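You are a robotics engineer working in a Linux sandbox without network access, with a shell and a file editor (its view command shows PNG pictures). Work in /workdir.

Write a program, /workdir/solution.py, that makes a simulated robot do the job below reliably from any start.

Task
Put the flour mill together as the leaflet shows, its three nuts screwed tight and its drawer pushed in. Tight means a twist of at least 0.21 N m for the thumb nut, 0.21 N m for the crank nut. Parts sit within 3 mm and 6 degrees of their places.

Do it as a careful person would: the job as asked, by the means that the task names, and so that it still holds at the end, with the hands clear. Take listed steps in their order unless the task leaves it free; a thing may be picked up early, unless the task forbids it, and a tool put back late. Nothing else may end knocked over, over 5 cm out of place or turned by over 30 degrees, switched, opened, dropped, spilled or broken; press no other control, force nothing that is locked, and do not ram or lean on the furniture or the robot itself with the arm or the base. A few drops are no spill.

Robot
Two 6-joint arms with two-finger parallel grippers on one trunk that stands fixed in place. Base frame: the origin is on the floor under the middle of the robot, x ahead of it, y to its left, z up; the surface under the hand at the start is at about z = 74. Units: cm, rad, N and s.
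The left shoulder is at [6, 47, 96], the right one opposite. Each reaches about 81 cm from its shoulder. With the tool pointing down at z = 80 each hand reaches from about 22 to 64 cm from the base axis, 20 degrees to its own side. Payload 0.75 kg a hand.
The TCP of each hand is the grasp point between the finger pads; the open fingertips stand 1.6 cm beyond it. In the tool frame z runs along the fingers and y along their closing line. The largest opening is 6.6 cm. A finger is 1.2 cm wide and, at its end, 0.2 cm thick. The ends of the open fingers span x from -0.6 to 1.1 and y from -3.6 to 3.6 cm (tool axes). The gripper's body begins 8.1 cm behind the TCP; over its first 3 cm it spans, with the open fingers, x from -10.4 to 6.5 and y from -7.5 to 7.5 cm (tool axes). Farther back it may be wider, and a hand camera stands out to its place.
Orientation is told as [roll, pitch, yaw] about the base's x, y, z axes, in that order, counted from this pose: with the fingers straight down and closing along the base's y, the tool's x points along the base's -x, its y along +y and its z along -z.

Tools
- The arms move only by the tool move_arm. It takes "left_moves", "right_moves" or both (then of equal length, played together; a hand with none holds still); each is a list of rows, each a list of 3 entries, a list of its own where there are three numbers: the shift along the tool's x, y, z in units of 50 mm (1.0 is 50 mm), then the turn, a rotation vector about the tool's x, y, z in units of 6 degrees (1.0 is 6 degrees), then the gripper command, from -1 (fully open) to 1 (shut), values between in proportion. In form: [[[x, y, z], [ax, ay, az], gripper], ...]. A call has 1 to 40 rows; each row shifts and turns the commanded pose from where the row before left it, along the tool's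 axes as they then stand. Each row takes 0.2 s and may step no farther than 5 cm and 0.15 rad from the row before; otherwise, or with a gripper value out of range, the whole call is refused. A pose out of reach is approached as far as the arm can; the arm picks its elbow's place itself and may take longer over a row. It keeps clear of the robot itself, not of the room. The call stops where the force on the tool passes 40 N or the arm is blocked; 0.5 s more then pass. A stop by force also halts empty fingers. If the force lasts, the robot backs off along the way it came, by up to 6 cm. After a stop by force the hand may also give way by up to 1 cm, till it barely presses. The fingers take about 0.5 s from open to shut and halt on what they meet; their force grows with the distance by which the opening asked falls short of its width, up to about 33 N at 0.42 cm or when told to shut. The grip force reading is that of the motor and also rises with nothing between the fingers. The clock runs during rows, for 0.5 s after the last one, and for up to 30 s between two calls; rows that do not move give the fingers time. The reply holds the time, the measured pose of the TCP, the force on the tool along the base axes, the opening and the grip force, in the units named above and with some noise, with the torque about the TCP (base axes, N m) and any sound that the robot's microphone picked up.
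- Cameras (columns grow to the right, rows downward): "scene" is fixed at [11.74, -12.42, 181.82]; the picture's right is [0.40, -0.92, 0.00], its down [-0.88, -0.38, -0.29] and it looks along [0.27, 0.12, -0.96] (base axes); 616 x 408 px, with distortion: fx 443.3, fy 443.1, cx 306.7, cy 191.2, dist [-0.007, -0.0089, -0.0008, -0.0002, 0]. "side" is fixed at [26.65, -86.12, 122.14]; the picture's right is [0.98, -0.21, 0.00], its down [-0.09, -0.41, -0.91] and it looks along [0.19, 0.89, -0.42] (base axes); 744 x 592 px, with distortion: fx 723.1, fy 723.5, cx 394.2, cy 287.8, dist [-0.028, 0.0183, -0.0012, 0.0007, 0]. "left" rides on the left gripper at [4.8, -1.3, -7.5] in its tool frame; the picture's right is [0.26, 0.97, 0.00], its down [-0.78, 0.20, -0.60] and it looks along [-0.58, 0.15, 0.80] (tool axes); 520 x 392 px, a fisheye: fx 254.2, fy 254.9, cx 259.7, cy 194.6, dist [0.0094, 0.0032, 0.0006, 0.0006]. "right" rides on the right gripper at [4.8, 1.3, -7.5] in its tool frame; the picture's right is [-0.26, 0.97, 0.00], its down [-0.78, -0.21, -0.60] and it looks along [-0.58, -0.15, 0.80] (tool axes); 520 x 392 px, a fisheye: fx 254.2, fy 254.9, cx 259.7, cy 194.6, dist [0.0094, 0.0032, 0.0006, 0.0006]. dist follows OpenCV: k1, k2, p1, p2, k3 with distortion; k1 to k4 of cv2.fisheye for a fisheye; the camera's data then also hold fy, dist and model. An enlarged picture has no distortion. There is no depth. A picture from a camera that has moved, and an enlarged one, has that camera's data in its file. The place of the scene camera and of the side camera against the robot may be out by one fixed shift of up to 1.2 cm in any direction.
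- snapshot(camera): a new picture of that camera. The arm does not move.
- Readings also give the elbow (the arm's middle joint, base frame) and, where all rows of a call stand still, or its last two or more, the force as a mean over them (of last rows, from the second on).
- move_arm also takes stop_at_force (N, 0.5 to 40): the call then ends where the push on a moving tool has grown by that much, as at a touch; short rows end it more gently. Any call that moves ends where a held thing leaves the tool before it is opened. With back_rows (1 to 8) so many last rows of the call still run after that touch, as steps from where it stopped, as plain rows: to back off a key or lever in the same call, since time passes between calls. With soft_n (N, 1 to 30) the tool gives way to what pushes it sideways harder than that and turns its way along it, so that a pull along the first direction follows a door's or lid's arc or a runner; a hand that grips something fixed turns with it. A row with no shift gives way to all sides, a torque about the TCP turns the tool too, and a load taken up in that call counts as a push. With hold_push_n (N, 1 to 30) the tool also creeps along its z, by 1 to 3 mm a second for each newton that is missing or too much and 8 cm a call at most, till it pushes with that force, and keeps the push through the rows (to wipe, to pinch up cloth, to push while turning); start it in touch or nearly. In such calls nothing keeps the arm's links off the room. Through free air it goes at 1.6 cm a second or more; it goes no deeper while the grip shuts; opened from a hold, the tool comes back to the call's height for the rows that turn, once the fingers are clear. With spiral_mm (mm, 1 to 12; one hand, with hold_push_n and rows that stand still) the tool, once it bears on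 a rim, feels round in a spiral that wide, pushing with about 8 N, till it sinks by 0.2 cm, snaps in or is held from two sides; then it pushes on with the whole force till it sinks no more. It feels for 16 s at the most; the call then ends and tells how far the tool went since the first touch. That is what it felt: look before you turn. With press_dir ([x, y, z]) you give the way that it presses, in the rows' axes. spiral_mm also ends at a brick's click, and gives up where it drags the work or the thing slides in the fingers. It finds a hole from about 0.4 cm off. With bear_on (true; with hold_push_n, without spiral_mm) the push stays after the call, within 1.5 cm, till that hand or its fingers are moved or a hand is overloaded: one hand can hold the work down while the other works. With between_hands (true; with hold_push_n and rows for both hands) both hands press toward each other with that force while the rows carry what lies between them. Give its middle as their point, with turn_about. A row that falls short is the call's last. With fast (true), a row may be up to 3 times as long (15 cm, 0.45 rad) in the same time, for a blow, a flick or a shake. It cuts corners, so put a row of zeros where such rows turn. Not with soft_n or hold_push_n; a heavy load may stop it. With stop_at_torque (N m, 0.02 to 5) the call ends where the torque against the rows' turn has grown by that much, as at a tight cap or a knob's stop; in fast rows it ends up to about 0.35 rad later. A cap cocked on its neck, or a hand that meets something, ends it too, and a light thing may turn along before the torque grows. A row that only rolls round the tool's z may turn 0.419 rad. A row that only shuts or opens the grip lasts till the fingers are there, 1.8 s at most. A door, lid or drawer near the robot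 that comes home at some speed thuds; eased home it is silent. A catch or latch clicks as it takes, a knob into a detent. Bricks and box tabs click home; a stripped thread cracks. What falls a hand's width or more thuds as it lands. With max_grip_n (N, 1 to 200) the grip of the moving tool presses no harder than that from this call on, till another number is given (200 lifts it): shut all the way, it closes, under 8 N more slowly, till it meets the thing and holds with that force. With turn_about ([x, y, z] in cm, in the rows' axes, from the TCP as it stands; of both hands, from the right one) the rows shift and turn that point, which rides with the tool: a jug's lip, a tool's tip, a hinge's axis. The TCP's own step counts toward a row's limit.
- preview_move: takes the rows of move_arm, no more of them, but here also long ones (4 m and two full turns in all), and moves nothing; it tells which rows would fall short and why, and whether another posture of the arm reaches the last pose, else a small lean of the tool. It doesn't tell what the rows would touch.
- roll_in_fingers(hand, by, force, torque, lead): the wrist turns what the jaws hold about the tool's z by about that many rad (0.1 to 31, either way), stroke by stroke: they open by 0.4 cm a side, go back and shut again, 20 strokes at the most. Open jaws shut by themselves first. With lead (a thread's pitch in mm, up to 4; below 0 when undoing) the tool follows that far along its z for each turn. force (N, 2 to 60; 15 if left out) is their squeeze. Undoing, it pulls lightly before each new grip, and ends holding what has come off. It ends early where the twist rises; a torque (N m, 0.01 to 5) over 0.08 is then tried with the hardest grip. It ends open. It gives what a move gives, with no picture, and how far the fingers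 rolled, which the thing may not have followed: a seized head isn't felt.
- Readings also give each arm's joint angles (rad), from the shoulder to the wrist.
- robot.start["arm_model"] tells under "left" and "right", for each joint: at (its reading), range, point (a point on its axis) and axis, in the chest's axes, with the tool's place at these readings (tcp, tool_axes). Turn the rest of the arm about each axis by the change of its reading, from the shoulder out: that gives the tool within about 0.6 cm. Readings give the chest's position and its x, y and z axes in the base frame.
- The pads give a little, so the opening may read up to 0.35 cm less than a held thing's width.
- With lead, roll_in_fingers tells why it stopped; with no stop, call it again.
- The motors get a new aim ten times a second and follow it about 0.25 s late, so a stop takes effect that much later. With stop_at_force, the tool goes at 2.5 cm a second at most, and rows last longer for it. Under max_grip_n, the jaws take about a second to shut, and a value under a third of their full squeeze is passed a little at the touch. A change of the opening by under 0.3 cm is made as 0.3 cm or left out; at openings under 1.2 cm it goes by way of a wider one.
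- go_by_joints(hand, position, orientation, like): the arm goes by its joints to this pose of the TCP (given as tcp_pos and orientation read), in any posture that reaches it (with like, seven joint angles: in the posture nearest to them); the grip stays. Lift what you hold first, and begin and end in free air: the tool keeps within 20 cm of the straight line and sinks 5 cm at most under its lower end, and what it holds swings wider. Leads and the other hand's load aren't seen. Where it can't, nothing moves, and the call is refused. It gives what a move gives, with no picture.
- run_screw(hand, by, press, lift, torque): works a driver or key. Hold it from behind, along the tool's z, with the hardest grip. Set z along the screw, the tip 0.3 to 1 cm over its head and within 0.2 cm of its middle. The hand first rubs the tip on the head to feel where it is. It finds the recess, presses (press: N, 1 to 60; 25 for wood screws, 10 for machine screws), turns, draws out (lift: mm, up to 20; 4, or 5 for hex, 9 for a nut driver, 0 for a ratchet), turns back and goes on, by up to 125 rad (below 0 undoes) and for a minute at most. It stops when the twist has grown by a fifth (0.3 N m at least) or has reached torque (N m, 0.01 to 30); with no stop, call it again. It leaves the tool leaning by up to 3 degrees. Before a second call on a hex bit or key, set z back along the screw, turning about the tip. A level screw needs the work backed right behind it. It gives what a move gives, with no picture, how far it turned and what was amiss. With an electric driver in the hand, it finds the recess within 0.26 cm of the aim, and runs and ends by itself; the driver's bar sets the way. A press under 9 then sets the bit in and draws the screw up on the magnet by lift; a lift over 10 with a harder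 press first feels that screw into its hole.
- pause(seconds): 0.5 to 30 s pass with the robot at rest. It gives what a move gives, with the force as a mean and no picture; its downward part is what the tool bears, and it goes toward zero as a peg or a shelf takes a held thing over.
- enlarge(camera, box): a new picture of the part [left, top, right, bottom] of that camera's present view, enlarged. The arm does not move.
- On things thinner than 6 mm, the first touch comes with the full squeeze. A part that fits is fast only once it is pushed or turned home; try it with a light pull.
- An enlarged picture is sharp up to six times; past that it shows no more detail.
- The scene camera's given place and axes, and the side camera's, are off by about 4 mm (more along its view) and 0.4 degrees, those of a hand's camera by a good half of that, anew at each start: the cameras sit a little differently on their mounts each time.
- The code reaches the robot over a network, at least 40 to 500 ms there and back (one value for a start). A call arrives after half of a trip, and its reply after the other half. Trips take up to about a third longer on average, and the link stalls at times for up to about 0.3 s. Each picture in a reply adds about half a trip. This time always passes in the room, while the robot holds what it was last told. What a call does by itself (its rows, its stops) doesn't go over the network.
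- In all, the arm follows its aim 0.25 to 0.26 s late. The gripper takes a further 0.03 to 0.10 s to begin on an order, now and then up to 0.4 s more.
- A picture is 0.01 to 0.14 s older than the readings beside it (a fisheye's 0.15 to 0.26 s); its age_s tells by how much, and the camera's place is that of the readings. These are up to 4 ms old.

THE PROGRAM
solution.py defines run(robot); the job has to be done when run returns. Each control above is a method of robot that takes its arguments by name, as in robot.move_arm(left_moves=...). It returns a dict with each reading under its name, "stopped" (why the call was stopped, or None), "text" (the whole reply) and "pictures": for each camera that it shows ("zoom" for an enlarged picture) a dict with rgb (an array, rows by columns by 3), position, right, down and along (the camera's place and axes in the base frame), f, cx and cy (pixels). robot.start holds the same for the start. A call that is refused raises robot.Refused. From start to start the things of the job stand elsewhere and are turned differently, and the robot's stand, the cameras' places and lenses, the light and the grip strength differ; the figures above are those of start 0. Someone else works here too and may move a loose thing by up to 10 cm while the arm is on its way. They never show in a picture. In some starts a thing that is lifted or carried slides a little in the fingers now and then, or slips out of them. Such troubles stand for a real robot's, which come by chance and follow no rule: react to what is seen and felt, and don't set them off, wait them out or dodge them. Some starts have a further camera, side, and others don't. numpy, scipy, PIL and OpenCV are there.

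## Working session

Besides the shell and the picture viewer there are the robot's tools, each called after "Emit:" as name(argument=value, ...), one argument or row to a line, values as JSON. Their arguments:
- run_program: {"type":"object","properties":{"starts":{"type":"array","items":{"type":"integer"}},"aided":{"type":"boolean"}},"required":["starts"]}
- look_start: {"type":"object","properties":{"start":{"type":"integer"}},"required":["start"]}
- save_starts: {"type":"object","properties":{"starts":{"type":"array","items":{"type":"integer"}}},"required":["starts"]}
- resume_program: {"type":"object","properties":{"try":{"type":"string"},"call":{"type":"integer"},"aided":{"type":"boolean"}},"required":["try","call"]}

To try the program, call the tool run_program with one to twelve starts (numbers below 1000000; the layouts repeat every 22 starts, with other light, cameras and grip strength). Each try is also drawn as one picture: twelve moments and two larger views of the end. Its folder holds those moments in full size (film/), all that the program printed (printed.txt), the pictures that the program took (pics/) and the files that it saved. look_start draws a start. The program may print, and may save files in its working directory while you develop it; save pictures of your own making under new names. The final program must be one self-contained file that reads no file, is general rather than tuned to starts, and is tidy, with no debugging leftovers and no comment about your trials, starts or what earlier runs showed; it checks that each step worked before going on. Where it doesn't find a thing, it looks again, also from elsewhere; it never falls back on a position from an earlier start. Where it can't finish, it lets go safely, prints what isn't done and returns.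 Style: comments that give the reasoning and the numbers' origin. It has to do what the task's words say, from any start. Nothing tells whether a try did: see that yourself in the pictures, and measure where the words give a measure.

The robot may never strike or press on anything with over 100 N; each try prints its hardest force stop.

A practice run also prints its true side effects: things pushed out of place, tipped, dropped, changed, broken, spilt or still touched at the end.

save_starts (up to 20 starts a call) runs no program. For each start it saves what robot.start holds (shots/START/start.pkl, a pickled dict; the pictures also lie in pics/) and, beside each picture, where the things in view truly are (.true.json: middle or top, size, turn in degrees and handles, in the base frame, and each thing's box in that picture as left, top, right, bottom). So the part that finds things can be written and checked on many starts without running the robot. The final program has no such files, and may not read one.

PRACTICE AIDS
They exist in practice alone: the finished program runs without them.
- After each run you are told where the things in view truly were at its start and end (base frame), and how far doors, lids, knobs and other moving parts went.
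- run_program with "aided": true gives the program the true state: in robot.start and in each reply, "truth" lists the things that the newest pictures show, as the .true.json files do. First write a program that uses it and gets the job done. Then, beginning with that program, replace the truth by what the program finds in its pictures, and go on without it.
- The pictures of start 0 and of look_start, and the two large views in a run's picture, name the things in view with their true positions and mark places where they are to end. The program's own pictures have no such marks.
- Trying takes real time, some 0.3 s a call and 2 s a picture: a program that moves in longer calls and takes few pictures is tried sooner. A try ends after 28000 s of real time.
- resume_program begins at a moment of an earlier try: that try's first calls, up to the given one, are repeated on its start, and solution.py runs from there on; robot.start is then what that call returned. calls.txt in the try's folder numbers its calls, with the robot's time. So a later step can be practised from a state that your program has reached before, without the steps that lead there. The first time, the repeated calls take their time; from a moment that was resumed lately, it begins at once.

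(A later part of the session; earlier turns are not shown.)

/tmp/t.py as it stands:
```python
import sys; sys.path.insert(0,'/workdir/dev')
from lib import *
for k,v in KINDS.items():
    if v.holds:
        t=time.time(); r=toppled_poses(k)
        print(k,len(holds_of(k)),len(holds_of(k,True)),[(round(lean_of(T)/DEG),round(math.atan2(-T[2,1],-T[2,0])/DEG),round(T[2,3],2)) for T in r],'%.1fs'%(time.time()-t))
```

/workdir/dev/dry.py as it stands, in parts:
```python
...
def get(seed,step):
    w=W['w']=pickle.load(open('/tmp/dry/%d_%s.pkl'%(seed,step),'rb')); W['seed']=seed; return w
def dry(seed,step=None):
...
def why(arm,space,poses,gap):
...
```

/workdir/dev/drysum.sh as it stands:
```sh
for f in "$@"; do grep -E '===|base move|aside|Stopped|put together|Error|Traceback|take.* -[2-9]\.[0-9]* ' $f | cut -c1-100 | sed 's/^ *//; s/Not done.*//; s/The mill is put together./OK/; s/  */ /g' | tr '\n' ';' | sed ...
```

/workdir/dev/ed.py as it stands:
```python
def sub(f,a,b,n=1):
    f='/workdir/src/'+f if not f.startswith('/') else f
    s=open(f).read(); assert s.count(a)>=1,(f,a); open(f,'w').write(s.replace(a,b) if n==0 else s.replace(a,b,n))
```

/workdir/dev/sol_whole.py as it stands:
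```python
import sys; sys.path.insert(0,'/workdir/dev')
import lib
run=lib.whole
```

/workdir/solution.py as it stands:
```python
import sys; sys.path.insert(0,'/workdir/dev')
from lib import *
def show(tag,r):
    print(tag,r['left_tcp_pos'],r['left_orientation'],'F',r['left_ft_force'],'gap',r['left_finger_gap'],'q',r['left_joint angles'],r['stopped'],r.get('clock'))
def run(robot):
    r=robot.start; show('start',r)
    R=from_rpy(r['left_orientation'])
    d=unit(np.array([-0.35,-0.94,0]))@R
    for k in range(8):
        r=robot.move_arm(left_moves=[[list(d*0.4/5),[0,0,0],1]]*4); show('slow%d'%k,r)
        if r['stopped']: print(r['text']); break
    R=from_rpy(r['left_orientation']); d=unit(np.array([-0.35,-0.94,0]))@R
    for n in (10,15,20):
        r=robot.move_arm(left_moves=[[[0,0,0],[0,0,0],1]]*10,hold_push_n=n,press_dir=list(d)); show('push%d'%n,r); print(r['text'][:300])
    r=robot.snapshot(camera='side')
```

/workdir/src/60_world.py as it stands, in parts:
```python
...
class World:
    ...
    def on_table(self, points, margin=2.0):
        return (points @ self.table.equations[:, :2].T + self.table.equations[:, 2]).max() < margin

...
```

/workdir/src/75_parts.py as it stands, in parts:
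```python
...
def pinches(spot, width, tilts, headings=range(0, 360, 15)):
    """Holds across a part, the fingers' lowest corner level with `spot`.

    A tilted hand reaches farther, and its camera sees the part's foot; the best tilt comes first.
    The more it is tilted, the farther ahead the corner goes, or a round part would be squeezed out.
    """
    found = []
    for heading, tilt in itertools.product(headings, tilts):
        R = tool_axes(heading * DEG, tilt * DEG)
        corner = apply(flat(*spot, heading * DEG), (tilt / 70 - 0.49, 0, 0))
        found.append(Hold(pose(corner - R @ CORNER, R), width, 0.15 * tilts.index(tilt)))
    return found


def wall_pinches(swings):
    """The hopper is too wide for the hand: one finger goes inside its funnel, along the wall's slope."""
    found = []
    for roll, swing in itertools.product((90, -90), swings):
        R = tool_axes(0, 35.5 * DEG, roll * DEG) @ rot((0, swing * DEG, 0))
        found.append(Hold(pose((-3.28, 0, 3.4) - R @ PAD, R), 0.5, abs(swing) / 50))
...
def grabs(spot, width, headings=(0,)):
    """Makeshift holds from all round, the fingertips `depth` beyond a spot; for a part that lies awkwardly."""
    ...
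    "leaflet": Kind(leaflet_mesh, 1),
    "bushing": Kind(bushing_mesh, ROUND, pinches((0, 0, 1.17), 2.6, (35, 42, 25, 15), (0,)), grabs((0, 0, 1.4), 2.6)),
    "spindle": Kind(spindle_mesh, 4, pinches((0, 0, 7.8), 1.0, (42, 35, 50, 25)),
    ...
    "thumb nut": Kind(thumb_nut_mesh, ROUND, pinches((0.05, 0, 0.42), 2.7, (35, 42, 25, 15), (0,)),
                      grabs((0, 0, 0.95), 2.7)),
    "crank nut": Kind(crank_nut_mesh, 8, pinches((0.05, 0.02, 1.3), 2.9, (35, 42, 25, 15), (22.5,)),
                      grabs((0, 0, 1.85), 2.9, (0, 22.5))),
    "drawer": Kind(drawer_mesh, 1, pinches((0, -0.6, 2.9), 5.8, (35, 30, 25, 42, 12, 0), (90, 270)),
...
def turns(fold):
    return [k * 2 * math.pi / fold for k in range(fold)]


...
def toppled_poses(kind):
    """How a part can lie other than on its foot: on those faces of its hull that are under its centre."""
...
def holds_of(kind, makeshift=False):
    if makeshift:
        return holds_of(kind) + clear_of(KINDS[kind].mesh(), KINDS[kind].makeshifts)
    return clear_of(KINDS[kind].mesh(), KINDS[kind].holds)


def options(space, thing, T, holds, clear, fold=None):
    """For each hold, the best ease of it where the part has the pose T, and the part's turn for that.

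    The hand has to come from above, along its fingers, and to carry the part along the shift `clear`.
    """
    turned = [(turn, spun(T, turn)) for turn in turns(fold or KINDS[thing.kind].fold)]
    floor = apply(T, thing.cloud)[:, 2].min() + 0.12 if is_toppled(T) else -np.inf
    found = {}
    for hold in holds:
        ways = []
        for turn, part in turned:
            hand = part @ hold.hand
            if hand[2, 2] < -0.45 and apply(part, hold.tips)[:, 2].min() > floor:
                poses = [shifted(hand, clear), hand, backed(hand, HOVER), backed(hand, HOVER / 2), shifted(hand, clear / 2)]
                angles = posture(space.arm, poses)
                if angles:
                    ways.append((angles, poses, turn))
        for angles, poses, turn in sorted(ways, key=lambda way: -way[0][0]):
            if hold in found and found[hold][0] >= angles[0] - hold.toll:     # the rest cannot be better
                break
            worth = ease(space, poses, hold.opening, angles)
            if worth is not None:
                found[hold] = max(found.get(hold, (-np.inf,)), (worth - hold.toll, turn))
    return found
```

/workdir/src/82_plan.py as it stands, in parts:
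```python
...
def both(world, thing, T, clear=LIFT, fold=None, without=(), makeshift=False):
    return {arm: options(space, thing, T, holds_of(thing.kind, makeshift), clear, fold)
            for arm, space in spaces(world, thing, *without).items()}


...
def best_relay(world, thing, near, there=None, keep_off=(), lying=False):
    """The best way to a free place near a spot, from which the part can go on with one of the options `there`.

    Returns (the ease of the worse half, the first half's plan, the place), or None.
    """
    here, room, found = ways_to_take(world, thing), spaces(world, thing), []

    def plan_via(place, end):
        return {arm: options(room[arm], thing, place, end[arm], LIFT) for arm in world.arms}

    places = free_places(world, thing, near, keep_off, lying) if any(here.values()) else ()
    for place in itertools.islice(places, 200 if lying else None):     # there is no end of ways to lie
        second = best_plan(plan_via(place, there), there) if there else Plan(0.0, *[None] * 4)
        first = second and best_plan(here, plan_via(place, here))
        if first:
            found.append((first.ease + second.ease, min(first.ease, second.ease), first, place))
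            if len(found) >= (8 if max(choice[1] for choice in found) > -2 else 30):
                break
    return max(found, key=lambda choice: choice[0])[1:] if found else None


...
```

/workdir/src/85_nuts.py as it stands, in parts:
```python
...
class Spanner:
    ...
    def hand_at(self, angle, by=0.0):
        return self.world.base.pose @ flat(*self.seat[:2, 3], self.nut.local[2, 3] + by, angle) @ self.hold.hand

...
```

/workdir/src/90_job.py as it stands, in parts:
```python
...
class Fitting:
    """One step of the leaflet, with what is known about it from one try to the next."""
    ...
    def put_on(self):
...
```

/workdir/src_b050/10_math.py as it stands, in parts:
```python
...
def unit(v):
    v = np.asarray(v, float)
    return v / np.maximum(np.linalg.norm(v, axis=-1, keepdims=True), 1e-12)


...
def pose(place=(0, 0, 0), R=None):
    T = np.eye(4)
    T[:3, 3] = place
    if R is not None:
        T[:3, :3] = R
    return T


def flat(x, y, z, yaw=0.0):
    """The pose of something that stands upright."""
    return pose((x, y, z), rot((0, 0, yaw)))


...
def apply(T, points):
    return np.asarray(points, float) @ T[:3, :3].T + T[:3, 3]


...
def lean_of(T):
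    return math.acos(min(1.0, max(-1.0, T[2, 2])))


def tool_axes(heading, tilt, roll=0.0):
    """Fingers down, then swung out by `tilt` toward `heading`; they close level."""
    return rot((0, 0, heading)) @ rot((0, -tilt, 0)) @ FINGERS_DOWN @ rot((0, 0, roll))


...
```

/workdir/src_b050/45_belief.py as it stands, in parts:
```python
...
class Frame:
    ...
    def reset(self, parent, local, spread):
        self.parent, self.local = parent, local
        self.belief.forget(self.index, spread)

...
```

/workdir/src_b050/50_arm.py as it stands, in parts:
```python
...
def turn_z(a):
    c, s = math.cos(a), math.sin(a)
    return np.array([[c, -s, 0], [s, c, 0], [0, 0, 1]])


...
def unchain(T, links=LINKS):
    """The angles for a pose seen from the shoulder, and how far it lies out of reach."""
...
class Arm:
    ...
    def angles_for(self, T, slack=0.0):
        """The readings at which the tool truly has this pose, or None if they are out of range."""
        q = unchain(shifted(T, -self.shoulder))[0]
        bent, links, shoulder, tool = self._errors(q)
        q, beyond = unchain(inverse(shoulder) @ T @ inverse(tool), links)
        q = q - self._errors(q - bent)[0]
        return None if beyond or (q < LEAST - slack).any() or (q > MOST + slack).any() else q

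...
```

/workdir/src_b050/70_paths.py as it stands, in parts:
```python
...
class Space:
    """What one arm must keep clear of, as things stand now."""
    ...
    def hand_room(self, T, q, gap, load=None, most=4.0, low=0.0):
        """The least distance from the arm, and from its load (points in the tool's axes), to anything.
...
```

```bash
cd /workdir; export OMP_NUM_THREADS=1
python3 - <<'EOF'
import sys; sys.path.insert(0,'/workdir/dev')
from ed import sub
sub('75_parts.py','''    found = []
    for face in sorted(faces, key=lambda face: -face @ (*centre, 1)):
        down = face[:3]
        under = centre - (face @ (*centre, 1)) * down
        lean = math.acos(np.clip(-down[2], -1, 1))
        # A part that is round or nearly so lies alike on all sides; spacer and bridge have two feet.
        alike = [rot((0, 0, turn)) @ down for turn in turns(fold if fold < 4 else 72)]
        if ((faces @ (*under, 1)).max() < 0.01 and lean > 20 * DEG and (lean < 160 * DEG or kind not in ("spacer", "bridge"))
                and not any(np.max(alike @ -T[2, :3]) > math.cos(12 * DEG) for T in found)):
            R = rot(lean * unit(np.cross(down, -UP) + (1e-9, 0, 0)))
            found.append(pose(-R @ mesh.middle * (1, 1, 0) - face[3] * UP, R))
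    return found
''','''    heights, found = -faces @ (*centre, 1), []
    for k in np.argsort(heights):
        down, lean = faces[k, :3], math.acos(np.clip(-faces[k, 2], -1, 1))
        steady = (faces @ (*centre + heights[k] * down, 1)).max() < 0.01 and heights[k] < 2.2 * heights.min()
        on_foot = lean < 20 * DEG or lean > 160 * DEG and kind in ("spacer", "bridge")     # these have two
        # A part that is round, or nearly so, lies alike on all sides.
        alike = np.array([turn_z(turn) @ down for turn in turns(fold if fold < 4 else 72)])
        if steady and not on_foot and all((alike @ -T[2, :3]).max() < math.cos(12 * DEG) for T in found):
            R = rot(lean * unit(np.cross(down, -UP) + (1e-9, 0, 0)))
            found.append(pose(-R @ mesh.middle * (1, 1, 0) - faces[k, 3] * UP, R))
    return found
''')
EOF
python3 /tmp/t.py | cut -c1-250 | sed 's/np.float64//g'
(python3 dev/dry.py 0 1 2 3 4 5 6 7 8 9 10 > logs/dryA.txt 2>&1 &) ; timeout 560 python3 dev/dry.py 11 12 13 14 15 16 17 18 19 20 21 > logs/dryB.txt 2>&1; sh dev/drysum.sh logs/dryA.txt logs/dryB.txt
```

```text
bushing 4 80 [(180, -90, (1.9)), (63, 84, (0.69)), (90, 84, (1.3))] 0.2s
spindle 96 726 [(93, 82, (1.11))] 0.4s
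burr 72 420 [(107, 96, (2.1)), (180, -90, (3.2))] 0.3s
housing 120 725 [(180, -90, (4.6)), (90, 76, (2.9)), (90, 95, (2.9)), (90, 108, (2.91))] 0.5s
hopper 6 58 [(180, -90, (5.3)), (67, 94, (2.2))] 0.3s
spacer 4 80 [(90, 82, (0.8))] 0.3s
bridge 5 5 [] 0.1s
crank 9 347 [(84, 89, (1.08)), (84, -89, (1.08)), (156, 152, (2.08)), (156, -152, (2.08))] 0.2s
thumb nut 4 80 [(180, -90, (1.5))] 0.2s
crank nut 4 156 [(180, -90, (2.7)), (69, 67, (0.83)), (90, 67, (1.42))] 0.2s
drawer 12 207 [(179, 90, (4.33)), (90, 177, (3.23)), (90, 3, (3.23))] 0.2s

 layout 0;take housing left (-90,42 toll 0.0) -2.11 0 180 (2s);aside spacer [37. -6.] 0 0 (2s);OK;
 layout 1;aside housing [34. 12.] 112 0 (7s);aside crank [37. -3.] 135 0 (1s);OK;
 layout 2;take bushing left (0,42 toll 0.1) -2.2 150 75 (1s);aside burr [34. 3.] 45 0 (10s);take housing right (-90,42 toll 0.0) -2.23 0 180 (1s);aside spacer [37. 6.] 0 0 (2s);aside bridge [34. 3.] 23 0 (1s);aside thumb nut [37. 6.] 0 0 (2s);OK;
 layout 3;aside housing [ 34. -12.] 68 0 (7s);aside crank [37. -3.] 135 0 (1s);take drawer right (90,35 toll 0.0) -2.38 0 0 (0s);OK;
 layout 4;base move 2.9 1.0 [ 50. 6. -105.] [] (9s);take housing left (90,42 toll 0.0) -2.56 0 0 (2s);aside crank [34. 5.] -90 0 (1s);aside drawer [ 37. -12.] -135 0 (5s);take drawer left (90,30 toll 0.1) -2.08 0 0 (3s);OK;
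 layout 5;base move 1.9 1.0 [ 46. -10. -77.] [] (13s);aside bushing [28. 0.] 0 0 (6s);aside housing [ 43. -42.] 45 0 (24s);take housing right (-90,42 toll 0.0) -2.41 0 180 (2s);aside spacer [34. -9.] 0 0 (3s);aside bridge [ 31. -12.] 112 0 (1s);aside thumb nut [34. -3.] 0 0 (3s);take drawer right (90,35 toll 0.0) -3.37 0 0 (4s);OK;
 layout 6;take housing right (90,42 toll 0.0) -2.13 0 0 (2s);aside spacer [37. -6.] 0 0 (2s);aside bridge [ 31. -12.] 112 0 (2s);aside drawer [31. -3.] 158 0 (1s);OK;
 layout 7;aside housing [34. 0.] 68 0 (6s);take housing left (-90,42 toll 0.0) -2.51 0 180 (2s);aside crank [39. -5.] 112 0 (1s);aside drawer [34. -3.] -113 0 (2s);OK;
 layout 8;take housing right (90,42 toll 0.0) -2.15 180 0 (2s);OK;
 layout 9;take burr left (-150,48 toll 0.3) -2.66 270 0 (2s);aside housing [34. -3.] 68 0 (15s);aside spacer [37. -3.] 0 0 (2s);take bridge left (0,42 toll 0.3) -2.2 180 0 (0s);aside drawer [31. -0.] -67 0 (1s);
 layout 11;base move 4.8 1.5 [ 47. -9. -57.] ['thumb nut'] (8s);aside thumb nut [ 37. -27.] 0 0 (1s);aside bushing [34. 9.] 0 0 (5s);Stopped: the spindle has slid in the fingers. ;
 layout 12;base move 4.1 1.0 [ 54. 3. -67.] [] (5s);take bushing left (0,42 toll 0.1) -2.05 0 75 (1s);take burr left (-135,48 toll 0.3) -2.99 270 270 (13s);aside housing [ 46. -12.] 0 0 (18s);take housing right (-90,48 toll 0.3) -2.88 180 180 (17s);aside spacer [43. -9.] 0 0 (2s);take thumb nut right (0,35 toll 0.0) -2.44 270 105 (1s);aside crank [35. -3.] 0 0 (1s);take crank right (0,0 toll 0.8) -4.1 0 0 (0s);take drawer right (90,30 toll 0.1) -2.1 0 0 (0s);OK;
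 layout 13;aside housing [34. 3.] 68 0 (12s);aside spacer [37. -3.] 0 0 (2s);OK;
 layout 14;take burr left (120,42 toll 0.1) -2.02 0 90 (2s);aside housing [ 31. -21.] 90 0 (9s);aside spacer [37. 9.] 0 0 (3s);take crank right (180,22 toll 0.3) -2.0 0 90 (0s);OK;
 layout 15;base move 2.0 1.0 [ 53. 2. -75.] [] (5s);take burr left (45,48 toll 0.3) -2.44 90 90 (1s);aside housing [ 40. -18.] 68 0 (18s);take housing right (-90,48 toll 0.3) -2.34 180 180 (1s);aside spacer [ 37. -12.] 0 0 (2s);aside crank [37. -4.] -90 0 (2s);take drawer right (90,35 toll 0.0) -2.01 0 0 (0s);OK;
 layout 16;base move 6.6 2.9 [ 49. -13. -74.] [ 46. -10. -107.] ['thumb nut'] (14s);aside thumb nut [40. 12.] 0 0 (1s);base move 4.6 1.5 [ 46. -10. -107.] ['thumb nut'] (8s);aside thumb nut [ 34. -12.] 0 0 (1s);take bushing left (0,42 toll 0.1) -2.03 105 75 (1s);aside burr [34. 0.] 45 0 (8s);aside spacer [40. 3.] 0 0 (2s);aside bridge [34. 9.] 90 0 (1s);OK;
 layout 17;aside spacer [37. -9.] 0 0 (2s);OK;
 layout 18;aside housing [34. 0.] 68 0 (7s);aside spacer [37. -3.] 0 0 (2s);aside drawer [31. -6.] -158 0 (2s);OK;
 layout 19;base move 8.0 2.5 [ 56. 11. -107.] [ 53. 2. -107.] [] (11s);base move 9.4 1.6 [ 53. 2. -107.] ['hopper'] (4s);aside hopper [ 52. -21.] 0 0 (0s);aside housing [ 43. -12.] 45 0 (4s);take housing left (90,42 toll 0.0) -2.46 0 0 (2s);aside bridge [ 40. -12.] 112 0 (2s);aside drawer [40. 9.] 158 0 (2s);take drawer left (90,30 toll 0.1) -2.17 0 0 (5s);OK;
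 layout 20;aside housing [ 55. -15.] 68 0 (7s);aside thumb nut [37. 18.] 0 0 (4s);aside housing [43. 0.] 90 0 (4s);take housing left (-90,48 toll 0.3) -2.36 0 180 (2s);aside spacer [40. -3.] 0 0 (2s);take bridge left (0,47 toll 0.6) -2.85 0 0 (0s);aside crank [35. -2.] 23 0 (1s);OK;
 layout 21;take bushing left (0,42 toll 0.1) -2.62 345 75 (1s);aside burr [34. 0.] 23 0 (7s);
```

```bash
cd /workdir; export OMP_NUM_THREADS=1; sleep 60; sh dev/drysum.sh logs/dryA.txt | tail -2; grep -A12 'layout 11' logs/dryB.txt; ls -t logs | head; cat > /tmp/t2.py <<'EOF'
import sys; sys.path.insert(0,'/workdir/dev')
from dry import *
import dry as D
_o=Way.is_open
def is_open(self,*hs):
    r=_o(self,*hs)
    if not r:
        space=Space(self.world,self.arm)
        for h in hs:
            T=self.hand_at(h); q=self.arm.angles_for(T,0.05); print(h,q,None if q is None else space.hand_room(T,q,self.arm.gap,low=1.0), why(self.arm,space,[T],self.arm.gap))
    return r
Way.is_open=is_open
dry(11,'spindle')
EOF
timeout 100 python3 /tmp/t2.py | head
```

```text
 layout 9;take burr left (-150,48 toll 0.3) -2.66 270 0 (2s);aside housing [34. -3.] 68 0 (15s);aside spacer [37. -3.] 0 0 (2s);take bridge left (0,42 toll 0.3) -2.2 180 0 (0s);aside drawer [31. -0.] -67 0 (1s);OK;
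 layout 10;base move 37.7 2.6 [43. -4. 47.] [42. -7. 27.] ['thumb nut'] (8s);aside thumb nut [ 34. -18.] 0 0 (1s);base move 22.1 1.0 [42. -7. 27.] [] (5s);aside bridge [34. 9.] 90 0 (8s);OK;
=== layout 11
   base move 4.8 1.5 [ 47.  -9. -57.] ['thumb nut'] (8s)
     aside thumb nut [ 37. -27.] 0 0 (1s)
     take thumb nut right (0,35 toll 0.0) -1.27 240 255 (0s)
   lower bushing (2s)
     aside bushing [34.  9.] 0 0 (5s)
     take bushing left (0,35 toll 0.0) -0.65 150 45 (0s)
     take bushing right (0,35 toll 0.0) -1.85 330 90 (1s)
   spindle (1s)
     take spindle left (180,42 toll 0.0) -1.44 270 180 (3s)
Stopped: the spindle has slid in the fingers. Not done: spindle, cone burr, burr housing, first spacer, second spacer, hopper, bridge, upper bushing, first thumb nut, second thumb nut, crank, crank nut, drawer.
clock 157
=== layout 12
dryA.txt
dryB.txt
tf_5.txt
tf_4.txt
tf_10.txt
tf_2.txt
tf_8.txt
tf_0.txt
tf_6.txt
tf_3.txt
=== layout 11
Traceback (most recent call last):
  File "/workdir/dev/dry.py", line 68, in dry
    try: lib.run(r)
         ~~~~~~~^^^
  File "/workdir/src/90_job.py", line 251, in run
    note('#####', to_do[0].name, world)
    ~~~~^^^^^^^^^^^^^^^^^^^^^^^^^^^^^^^
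  File "/workdir/dev/dry.py", line 53, in note
    pickle.dump(a[2],open('/tmp/dry/%d_%s.pkl'%(W['seed'],a[1].replace(' ','_')),'wb')); a=(a[1],)
```

```bash
cd /workdir; export OMP_NUM_THREADS=1; sed -i "s/^dry(11,'spindle')/dry(11)/" /tmp/t2.py; timeout 100 python3 /tmp/t2.py | tail -12
```

```text
     aside thumb nut [ 37. -27.] 0 0 (1s)
     take thumb nut right (0,35 toll 0.0) -1.27 240 255 (0s)
   lower bushing (1s)
     aside bushing [34.  9.] 0 0 (5s)
     take bushing left (0,35 toll 0.0) -0.65 150 45 (0s)
     take bushing right (0,35 toll 0.0) -1.85 330 90 (1s)
   spindle (1s)
     take spindle left (180,42 toll 0.0) -1.44 270 180 (3s)
0.0 [-0.95  1.05  0.75  0.08  0.61 -0.12] 0.28485037624630083 room0(44,-4,91)
2.8 [-0.95  1.03  0.71  0.08  0.68 -0.11] 1.1036384057378215 -0.5
Stopped: the spindle has slid in the fingers. Not done: spindle, cone burr, burr housing, first spacer, second spacer, hopper, bridge, upper bushing, first thumb nut, second thumb nut, crank, crank nut, drawer.
clock 157
```

```bash
cd /workdir; export OMP_NUM_THREADS=1; python3 - <<'EOF'
import sys; sys.path.insert(0,'/workdir/dev')
from ed import sub
sub('75_parts.py','''            if worth is not None:
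                found[hold]''','''            if worth is not None and space.hand_room(poses[1], angles[1][1], hold.width, low=1.0) > 0.45:     # also when shut
                found[hold]''')
sub('75_parts.py','heights[k] < 2.2 * heights.min()','heights[k] < heights.min() + 3.5')
EOF
grep -h "base move" runs/050*/log.txt runs/049*/log.txt | cut -c1-110; grep -l "base move" runs/050*/log.txt runs/049*/log.txt; grep -h "drag " runs/050_start78/log.txt | head -20;  grep -A25 'layout 12' logs/dryB.txt
```

```text
base move 3.6 1.0 [  50.99    5.59 -104.63] []
base move 2.8 1.0 [ 50.43   6.36 -74.84] []
base move 1.6 1.0 [ 49.57   6.65 -94.94] []
base move 1.9 1.0 [ 45.7   -9.94 -76.54] []
base move 37.9 2.6 [43.62 -4.36 54.5 ] [43.42 -8.18 27.92] ['thumb nut']
base move 25.9 1.1 [45.51 -7.2  21.42] []
base move 20.0 1.0 [47.94 -6.72  8.15] []
base move 4.4 1.5 [ 50.97  -5.52 -89.21] ['thumb nut']
base move 7.6 1.4 [  55.07   -0.51 -110.57] ['crank']
base move 2.2 1.0 [  54.21    1.21 -115.14] []
base move 7.3 2.9 [ 48.9  -13.14 -66.54] [ 45.12 -10.25 -99.77] ['thumb nut']
base move 4.3 1.5 [  44.86  -10.3  -102.23] ['thumb nut']
base move 4.4 1.1 [  45.2   -10.15 -102.36] []
base move 10.1 2.0 [  52.97    1.09 -122.93] ['thumb nut', 'hopper']
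base move 9.8 1.6 [  52.89    1.04 -122.55] ['thumb nut']
base move 9.2 1.2 [  54.06    1.95 -116.91] []
base move 9.0 1.2 [  53.9     1.66 -117.36] []
base move 8.8 1.1 [  54.51    2.3  -114.3 ] []
base move 8.4 1.1 [  54.3     1.72 -114.62] []
runs/050_start70/log.txt
runs/050_start71/log.txt
runs/050_start76/log.txt
runs/050_start77/log.txt
runs/050_start78/log.txt
runs/050_start82/log.txt
runs/050_start85/log.txt
   drag 4 1.01 0.58 [19.4, -9.5, -2.8]
   drag 7 0.37 0.61 [16.7, 0.7, -2.9]
   drag 8 1.51 0.58 [18.9, -15.8, 0.2]
   drag 12 1.3 0.62 [18.9, -6.7, -0.1]
   drag 4 0.27 0.58 [20.3, 6.4, -5.9]
   drag 5 0.7 0.58 [18.7, 3.7, -4.2]
=== layout 12
   base move 4.1 1.0 [ 54.   3. -67.] [] (5s)
   lower bushing (0s)
     take bushing left (0,42 toll 0.1) -2.05 0 75 (1s)
   spindle (1s)
     take spindle left (135,42 toll 0.0) -0.86 0 270 (2s)
   cone burr (1s)
     take burr left (-135,48 toll 0.3) -2.99 270 270 (13s)
   burr housing (1s)
     aside housing [ 46. -12.] 0 0 (18s)
     take housing right (-15,42 toll 0.0) -0.76 0 0 (0s)
     take housing right (-90,48 toll 0.3) -2.88 180 180 (17s)
   first spacer (1s)
     aside spacer [43. -9.] 0 0 (2s)
     take spacer left (0,42 toll 0.0) -0.48 165 270 (0s)
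     take spacer right (0,42 toll 0.0) -1.42 45 120 (1s)
   second spacer (0s)
     take spacer left (0,42 toll 0.0) -0.74 15 60 (0s)
   hopper (0s)
     take hopper right (0,36 toll 0.0) -0.67 15 120 (0s)
   bridge (1s)
     take bridge left (0,35 toll 0.0) -0.88 180 0 (0s)
   upper bushing (0s)
     take bushing left (0,35 toll 0.0) -0.77 180 30 (0s)
   first thumb nut (1s)
     take thumb nut left (0,35 toll 0.0) -0.35 255 15 (1s)grep: runs/049*/log.txt: No such file or directory
grep: runs/049*/log.txt: No such file or directory
```

```bash
cd /workdir; export OMP_NUM_THREADS=1; cat > dev/drytop.py <<'EOF'
"""Dry test of toppled parts: drytop.py SEED [step...]"""
import sys; sys.path.insert(0,'/workdir/dev')
from dry import *
import dry as D
seed=int(sys.argv[1]); rng=np.random.default_rng(seed)
log=[]
def note(*a):
    k=a[0].strip().split()[0]
    if k=='take': log.append('%s %s %s %.1f'%(a[1],a[2][0],a[3],a[4]))
    if k=='aside': log.append('->%s %s lean %s:'%(a[1],a[2].round(0),a[4]))
lib.note=note
for step in STEPS:
    name=step.name.replace(' ','_')
    if sys.argv[2:] and name not in sys.argv[2:] or step.name in ('upper bushing','second spacer','second thumb nut'): continue
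    for rest in toppled_poses(step.kind):
        w=get(seed,name); f=Fitting(w,step); ths=[t for t in w.all(step.kind) if t.parent is None]; th=ths[0]
        o=cKDTree(np.concatenate([apply(u.pose,u.cloud)[:,:2] for u in w.things if u is not th]))
        while True:
            T=flat(rng.uniform(30,52),rng.uniform(-25,25),TABLE,rng.uniform(0,6.28))@rest; p=apply(T,th.cloud)[:,:2]
            if o.query(p)[0].min()>1.5 and w.on_table(p): break
        th.reset(None,T,PUSHED[0]); th.fell=True; f.thing=th; del log[:]; t0=time.process_time()
        try: f.put_on(); r='OK  '
        except Trouble as e: r='FAIL %s'%e
        print(r,step.kind,'lean',round(lean_of(T)/DEG),T[:2,3].round(0),'%.0fs'%(time.process_time()-t0),'|',*log,flush=True)
EOF
cp dev/sol_whole.py solution.py
(python3 dev/drytop.py 0 > logs/top0.txt 2>&1; python3 dev/drytop.py 8 > logs/top8.txt 2>&1 ) &
sleep 100; cat logs/top0.txt
```

```text
(no output)
```

```bash
cd /workdir; sleep 20; cat logs/top0.txt; ps aux | grep drytop | head -3; which py-spy
```

```text
agent    10249  0.0  0.0   4320  2680 ?        S    15:29   0:00 grep drytopwhich: no py-spy in (/usr/local/sbin:/usr/local/bin:/usr/sbin:/usr/bin:/sbin:/bin)
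```

```bash
cd /workdir; export OMP_NUM_THREADS=1; pkill -f drytop; sleep 1; pkill -f drytop; cat > /tmp/t3.py <<'EOF'
import sys; sys.path.insert(0,'/workdir/dev')
from dry import *
import cProfile,pstats
w=get(0,'lower_bushing'); th=w.all('bushing')[0]
T=flat(36,0,TABLE,0.3)@toppled_poses('bushing')[2]
holds_of('bushing',True)
pr=cProfile.Profile(); pr.enable(); r=both(w,th,T,makeshift=True); pr.disable()
print({a.side:list(v) for a,v in r.items()})
pstats.Stats(pr).sort_stats('cumtime').print_stats(14)
a=w.arms[0]; H=pose((40,10,80),tool_axes(0,0.6))
import timeit; print(timeit.timeit(lambda:a.angles_for(H),number=500)/500*1e3,'ms',timeit.timeit(lambda:unchain(H),number=500)/500*1e3)
EOF
python3 /tmp/t3.py | cut -c1-600 | grep -v '^$'
```

```text
{'left': [(0,40 up toll 1.0), (0,40 up toll 1.7), (0,50 toll 1.0), (0,50 toll 1.7), (0,50 up toll 1.0), (0,50 up toll 1.7), (0,60 toll 1.7), (0,70 toll 1.0), (0,70 toll 1.7), (0,70 up toll 1.0), (0,70 up toll 1.7), (0,80 toll 1.0), (0,80 toll 1.7), (0,80 up toll 1.0), (0,80 up toll 1.7), (0,90 toll 1.0), (0,90 toll 1.7), (0,90 up toll 1.0), (0,90 up toll 1.7), (0,100 toll 1.0), (0,100 toll 1.7), (0,100 up toll 1.0), (0,100 up toll 1.7)], 'right': [(0,80 toll 1.0), (0,80 toll 1.7), (0,80 up toll 1.0), (0,80 up toll 1.7), (0,90 toll 1.0), (0,90 toll 1.7), (0,90 up toll 1.0), (0,90 up toll 1.7), 
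         254769 function calls (254761 primitive calls) in 0.749 seconds
   Ordered by: cumulative time
   List reduced from 187 to 14 due to restriction <14>
   ncalls  tottime  percall  cumtime  percall filename:lineno(function)
        1    0.000    0.000    0.749    0.749 /workdir/src/82_plan.py:21(both)
        2    0.006    0.003    0.736    0.368 /workdir/src/75_parts.py:160(options)
      379    0.005    0.000    0.562    0.001 /workdir/src/70_paths.py:40(hand_room)
      758    0.483    0.001    0.494    0.001 /workdir/src/70_paths.py:37(room)
      128    0.001    0.000    0.412    0.003 /workdir/src/75_parts.py:131(ease)
      256    0.002    0.000    0.159    0.001 /workdir/src/75_parts.py:116(posture)
      720    0.006    0.000    0.144    0.000 /workdir/src/50_arm.py:164(angles_for)
     1440    0.013    0.000    0.102    0.000 /workdir/src/50_arm.py:138(_errors)
     1440    0.022    0.000    0.067    0.000 /workdir/src/50_arm.py:66(weight_torques)
     1819    0.024    0.000    0.052    0.000 /workdir/src/50_arm.py:35(chain)
    10651    0.009    0.000    0.026    0.000 /workdir/src/10_math.py:47(pose)
     1440    0.014    0.000    0.024    0.000 /workdir/src/50_arm.py:47(unchain)
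      379    0.002    0.000    0.021    0.000 /workdir/src/70_paths.py:5(link_spine)
     2880    0.002    0.000    0.018    0.000 /workdir/src/10_math.py:64(twist)
0.14442925200273748 ms 0.008776938004302792
```

```bash
cd /workdir; export OMP_NUM_THREADS=1; cat > /tmp/t3.py <<'EOF'
import sys; sys.path.insert(0,'/workdir/dev')
from dry import *
w=get(0,'lower_bushing')
for kind in ('bushing','thumb nut','crank nut','burr','spacer','spindle','hopper','housing','crank','drawer'):
    th=w.all(kind)[0]; print(kind)
    for rest in [pose()]+toppled_poses(kind):
        s=collections.Counter()
        for yaw in turns(8) if lean_of(rest)>0.1 and lean_of(rest)<3 else turns(8 if KINDS[kind].fold<4 else 1):
            r=options(Space(w,w.arms[0],w.things+w.arms),th,flat(36,5,TABLE,yaw)@rest,holds_of(kind,True),LIFT)
            for k in {(('u' if h.hand[2,0]>0.01 else 'd')+('s' if h.toll>1.65 else ''),round(math.acos(np.clip(-h.hand[2,2],-1,1))/DEG)) for h in r}: s[k]+=1
        print('  lean',round(lean_of(rest)/DEG),*['%s:%s'%(k,[t for kk,t in sorted(s) if kk==k]) for k in ('d','ds','u','us')],flush=True)
EOF
timeout 500 python3 /tmp/t3.py | sed 's/, /,/g'
```

```text
bushing
  lean 0 d:[0,10,15,20,25,30,35,40,42,50] ds:[0,10,20,30,40,50] u:[10,20,30,40] us:[10,20,30,40]
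  lean 180 d:[] ds:[170,180] u:[] us:[170]
  lean 63 d:[20,25,30,35,40,42,50,60,70,80,90,100,110] ds:[20,30,40,50,60,70,80,90,100,110,120] u:[10,20,30,40,50,60,70,80,90,100] us:[10,20,30,40,50,60,70,80,90,100]
  lean 90 d:[50,60,70,80,90,100,110,120,130,140] ds:[50,60,70,80,90,100,110,120,130,140] u:[40,50,60,70,80,90,100,110,120,130] us:[40,50,60,70,80,90,100,110,120,130]
thumb nut
  lean 0 d:[0,10,15,20,25,30,35,40,42,50] ds:[0,10,20,30,40,50] u:[10,20,30,40] us:[10,20,30,40]
  lean 180 d:[] ds:[160,170,180] u:[] us:[160,170]
  lean 90 d:[50,60,70,80,90,100,110,120,130,140] ds:[50,60,70,80,90,100,110,120,130,140] u:[40,50,60,70,80,90,100,110,120,130] us:[40,50,60,70,80,90,100,110,120,130]
crank nut
  lean 0 d:[0,10,15,20,25,30,35,40,42,50] ds:[0,10,20,30,40,50] u:[10,20,30,40] us:[10,20,30,40]
  lean 180 d:[160,170,180] ds:[140,150,160,170,180] u:[170] us:[130,140,150,160,170]
  lean 69 d:[25,30,35,40,42,50,60,70,80,90,100,110,120] ds:[30,40,50,60,70,80,90,100,110,120] u:[20,30,40,50,60,70,80,90,100,110] us:[10,20,30,40,50,60,70,80,90,100,110]
  lean 90 d:[50,60,70,80,90,100,110,120,130,140] ds:[50,60,70,80,90,100,110,120,130,140] u:[40,50,60,70,80,90,100,110,120,130] us:[40,50,60,70,80,90,100,110,120,130]
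burr
  lean 0 d:[0,10,20,30,35,40,42,48,50,60] ds:[0,10,20,30,40,50,60] u:[10,20,30,40,50] us:[10,20,30,40,50]
  lean 107 d:[70,80,90,100,110,120,130,140] ds:[70,80,90,100,110,120,130,140] u:[60,70,80,90,100,110,120,130,140] us:[60,70,80,90,100,110,120,130]
  lean 180 d:[] ds:[] u:[] us:[]
spacer
  lean 0 d:[0,10,20,25,30,35,40,42,50,60] ds:[0,10,20,30,40,50,60] u:[10,20,30,40,50] us:[10,20,30,40,50,60]
  lean 90 d:[] ds:[60,70,80,90,100,110,120] u:[] us:[60,70,80,90,100,110,120]
spindle
  lean 0 d:[20,25,30,35,40,42,50,60] ds:[0,10,20,30,40,50,60] u:[20,40,50,60] us:[10,20,40,50,60]
  lean 93 d:[] ds:[50,60,70,80,90,100,110,120,130,140] u:[] us:[40,50,60,70,80,90,100,110,120,130]
hopper
  lean 0 d:[36,40,48] ds:[] u:[40] us:[]
  lean 180 d:[130,140,150,160,170,180] ds:[130,140,150,160,170,180] u:[120,130,140,150,160,170] us:[120,130,140,150,160,170]
  lean 67 d:[36,40,48,70,80,90,100,110,120,130] ds:[70,80,90,100,110,120,130] u:[40,60,70,80,90,100,110] us:[60,70,80,90,100,110]
housing
  lean 0 d:[0,10,12,20,25,30,35,40,42,48,50,60] ds:[0,10,20,30,40,50,60] u:[10,20,30,40,50] us:[10,20,30,40,50]
  lean 180 d:[140,150,160,170,180] ds:[140,150,160,170,180] u:[130,140,150,160,170] us:[130,140,150,160,170]
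  lean 90 d:[40,42,48,50,60,70,80,90,100,110] ds:[40,50,60,70,80,90,100,110] u:[30,40,50,60,70,80,90,100] us:[30,40,50,60,70,80,90,100]
  lean 90 d:[40,42,48,50,60,70,80,90,100,110] ds:[40,50,60,70,80,90,100,110] u:[30,40,50,60,70,80,90,100] us:[30,40,50,60,70,80,90,100]
  lean 90 d:[40,42,48,50,60,70,80,90,100,110] ds:[40,50,60,70,80,90,100,110] u:[30,40,50,60,70,80,90,100] us:[30,40,50,60,70,80,90,100]
  lean 128 d:[80,90,100,110,120,130,140,150,160,170,180] ds:[80,90,100,110,120,130,140,150,160,170,180] u:[70,80,90,100,110,120,130,140,150,160,170] us:[70,80,90,100,110,120,130,140,150,160,170]
  lean 128 d:[80,90,100,110,120,130,140,150,160,170,180] ds:[80,90,100,110,120,130,140,150,160,170,180] u:[70,80,90,100,110,120,130,140,150,160,170] us:[70,80,90,100,110,120,130,140,150,160,170]
  lean 134 d:[90,100,110,120,130,140,150,160,170,180] ds:[80,90,100,110,120,130,140,150,160,170,180] u:[80,90,100,110,120,130,140,150,160,170] us:[80,90,100,110,120,130,140,150,160,170]
  lean 134 d:[90,100,110,120,130,140,150,160,170,180] ds:[80,90,100,110,120,130,140,150,160,170,180] u:[80,90,100,110,120,130,140,150,160,170] us:[80,90,100,110,120,130,140,150,160,170]
crank
  lean 0 d:[0,10,12,20,22,30,36,40,42,50,60] ds:[0,10,20,30,40,50,60] u:[10,20,30,40,50] us:[10,20,30,40,50]
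  lean 84 d:[40,50,60,70,80,90,100,110,120,130] ds:[40,50,60,70,80,90,100,110,120,130,140] u:[30,40,50,60,70,80,90,100,110,120] us:[30,40,50,60,70,80,90,100,110,120,130]
  lean 84 d:[40,50,60,70,80,90,100,110,120,130] ds:[40,50,60,70,80,90,100,110,120,130,140] u:[30,40,50,60,70,80,90,100,110,120] us:[30,40,50,60,70,80,90,100,110,120,130]
  lean 156 d:[120,130,140,150,160] ds:[120,130,140,150,160] u:[110,120,130,140,150] us:[110,120,130,140,150]
  lean 156 d:[120,130,140,150,160] ds:[120,130,140,150,160] u:[110,120,130,140,150] us:[110,120,130,140,150]
drawer
  lean 0 d:[0,10,12,20,25,30,35,40,42,50,60] ds:[0,10,20,30,40,50,60] u:[10,20,30,40] us:[10,20,30,40,50]
  lean 179 d:[140,150,160,170,180] ds:[140,150,160,170,180] u:[120,130,140,150,160,170] us:[120,130,140,150,160,170]
  lean 90 d:[] ds:[50,60] u:[] us:[30,40,50]
  lean 90 d:[] ds:[50,60] u:[] us:[40,50]
```

```bash
cd /workdir; export OMP_NUM_THREADS=1; python3 - <<'EOF'
import sys; sys.path.insert(0,'/workdir/dev')
from ed import sub
sub('75_parts.py','grabs((0, 0, 1.4), 2.6)','grabs((0, 0, 1.17), 2.6)')
sub('75_parts.py','grabs((0, 0, 0.95), 2.7)','grabs((0, 0, 0.72), 2.7)')
sub('75_parts.py','grabs((0, 0, 1.85), 2.9, (0, 22.5))','grabs((0, 0, 1.6), 2.9, (0, 22.5))')
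sub('82_plan.py','200 if lying else None','48 if lying else None')
sub('82_plan.py','if len(found) >= (8 if max(choice[1] for choice in found) > -2 else 30):','if len(found) >= (8 if lying or max(choice[1] for choice in found) > -2 else 30):')
EOF
(timeout 3000 python3 dev/drytop.py 0 > logs/top0.txt 2>&1 ) &
sleep 5
```

```text
(no output)
```

Emit:
run_program(
  starts=[88],
  aided=true,
)

```text
start 88: the program ran to its end; ended at 2097 s after 1313 calls; force stops 0; side effects: none; picture: runs/052_start88/film.png
truly, at the start (base frame, cm): flour mill base middle [46.5, -1.9, 83.5], turned -92.0 degrees; flour drawer middle [38.0, -36.4, 76.2], turned 87.0 degrees; bushing middle [46.3, 39.2, 76.9], turned -93.0 degrees; bushing middle [46.0, 33.2, 76.9], turned -93.0 degrees; spindle middle [52.5, 22.8, 82.1], turned -93.0 degrees; cone burr middle [45.1, 25.7, 77.6], turned -93.0 degrees; burr housing middle [29.4, -10.6, 76.3], turned -30.0 degrees; hopper middle [39.7, -24.7, 76.6], turned -153.0 degrees; spacer middle [53.8, 38.8, 80.4], turned -93.0 degrees; spacer middle [53.5, 32.8, 80.4], turned -93.0 degrees; bridge bar middle [38.5, 33.5, 77.2], turned -93.0 degrees; crank middle [48.8, -26.3, 76.9], turned 87.0 degrees; thumb nut middle [34.8, 11.6, 74.7], turned 65.0 degrees; thumb nut middle [30.4, 1.7, 74.7], turned -32.0 degrees; crank nut middle [38.4, 21.5, 77.3], turned 87.0 degrees; mill parts board middle [45.9, 30.2, 76.0], turned -93.0 degrees
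truly, at the end (base frame, cm): flour mill base middle [46.9, -2.2, 83.5], turned -91.0 degrees; flour drawer middle [44.7, -2.2, 77.4], turned -91.0 degrees; bushing middle [47.0, -2.2, 80.7], turned -46.0 degrees; bushing middle [47.0, -2.3, 91.4], turned 121.0 degrees; spindle middle [47.0, -2.3, 87.7], turned 88.0 degrees; cone burr middle [47.0, -2.3, 83.8], turned 88.0 degrees; burr housing middle [47.0, -2.2, 83.1], turned 89.0 degrees; hopper middle [47.1, -2.2, 87.3], turned -84.0 degrees; spacer middle [47.0, -7.8, 86.0], turned -46.0 degrees; spacer middle [47.0, 3.4, 86.0], turned -164.0 degrees; bridge bar middle [47.0, -2.2, 90.9], turned 90.0 degrees; crank middle [46.9, -7.3, 95.4], turned -91.0 degrees; thumb nut middle [47.0, 3.4, 92.2], turned 144.0 degrees; thumb nut middle [46.9, -7.8, 92.1], turned -153.0 degrees; crank nut middle [47.0, -2.4, 95.7], turned 89.0 degrees; pusher middle [36.1, -63.8, 79.6], turned -90.0 degrees
The mill is put together.
calls 1313 clock 2096.6 cpu 133
```

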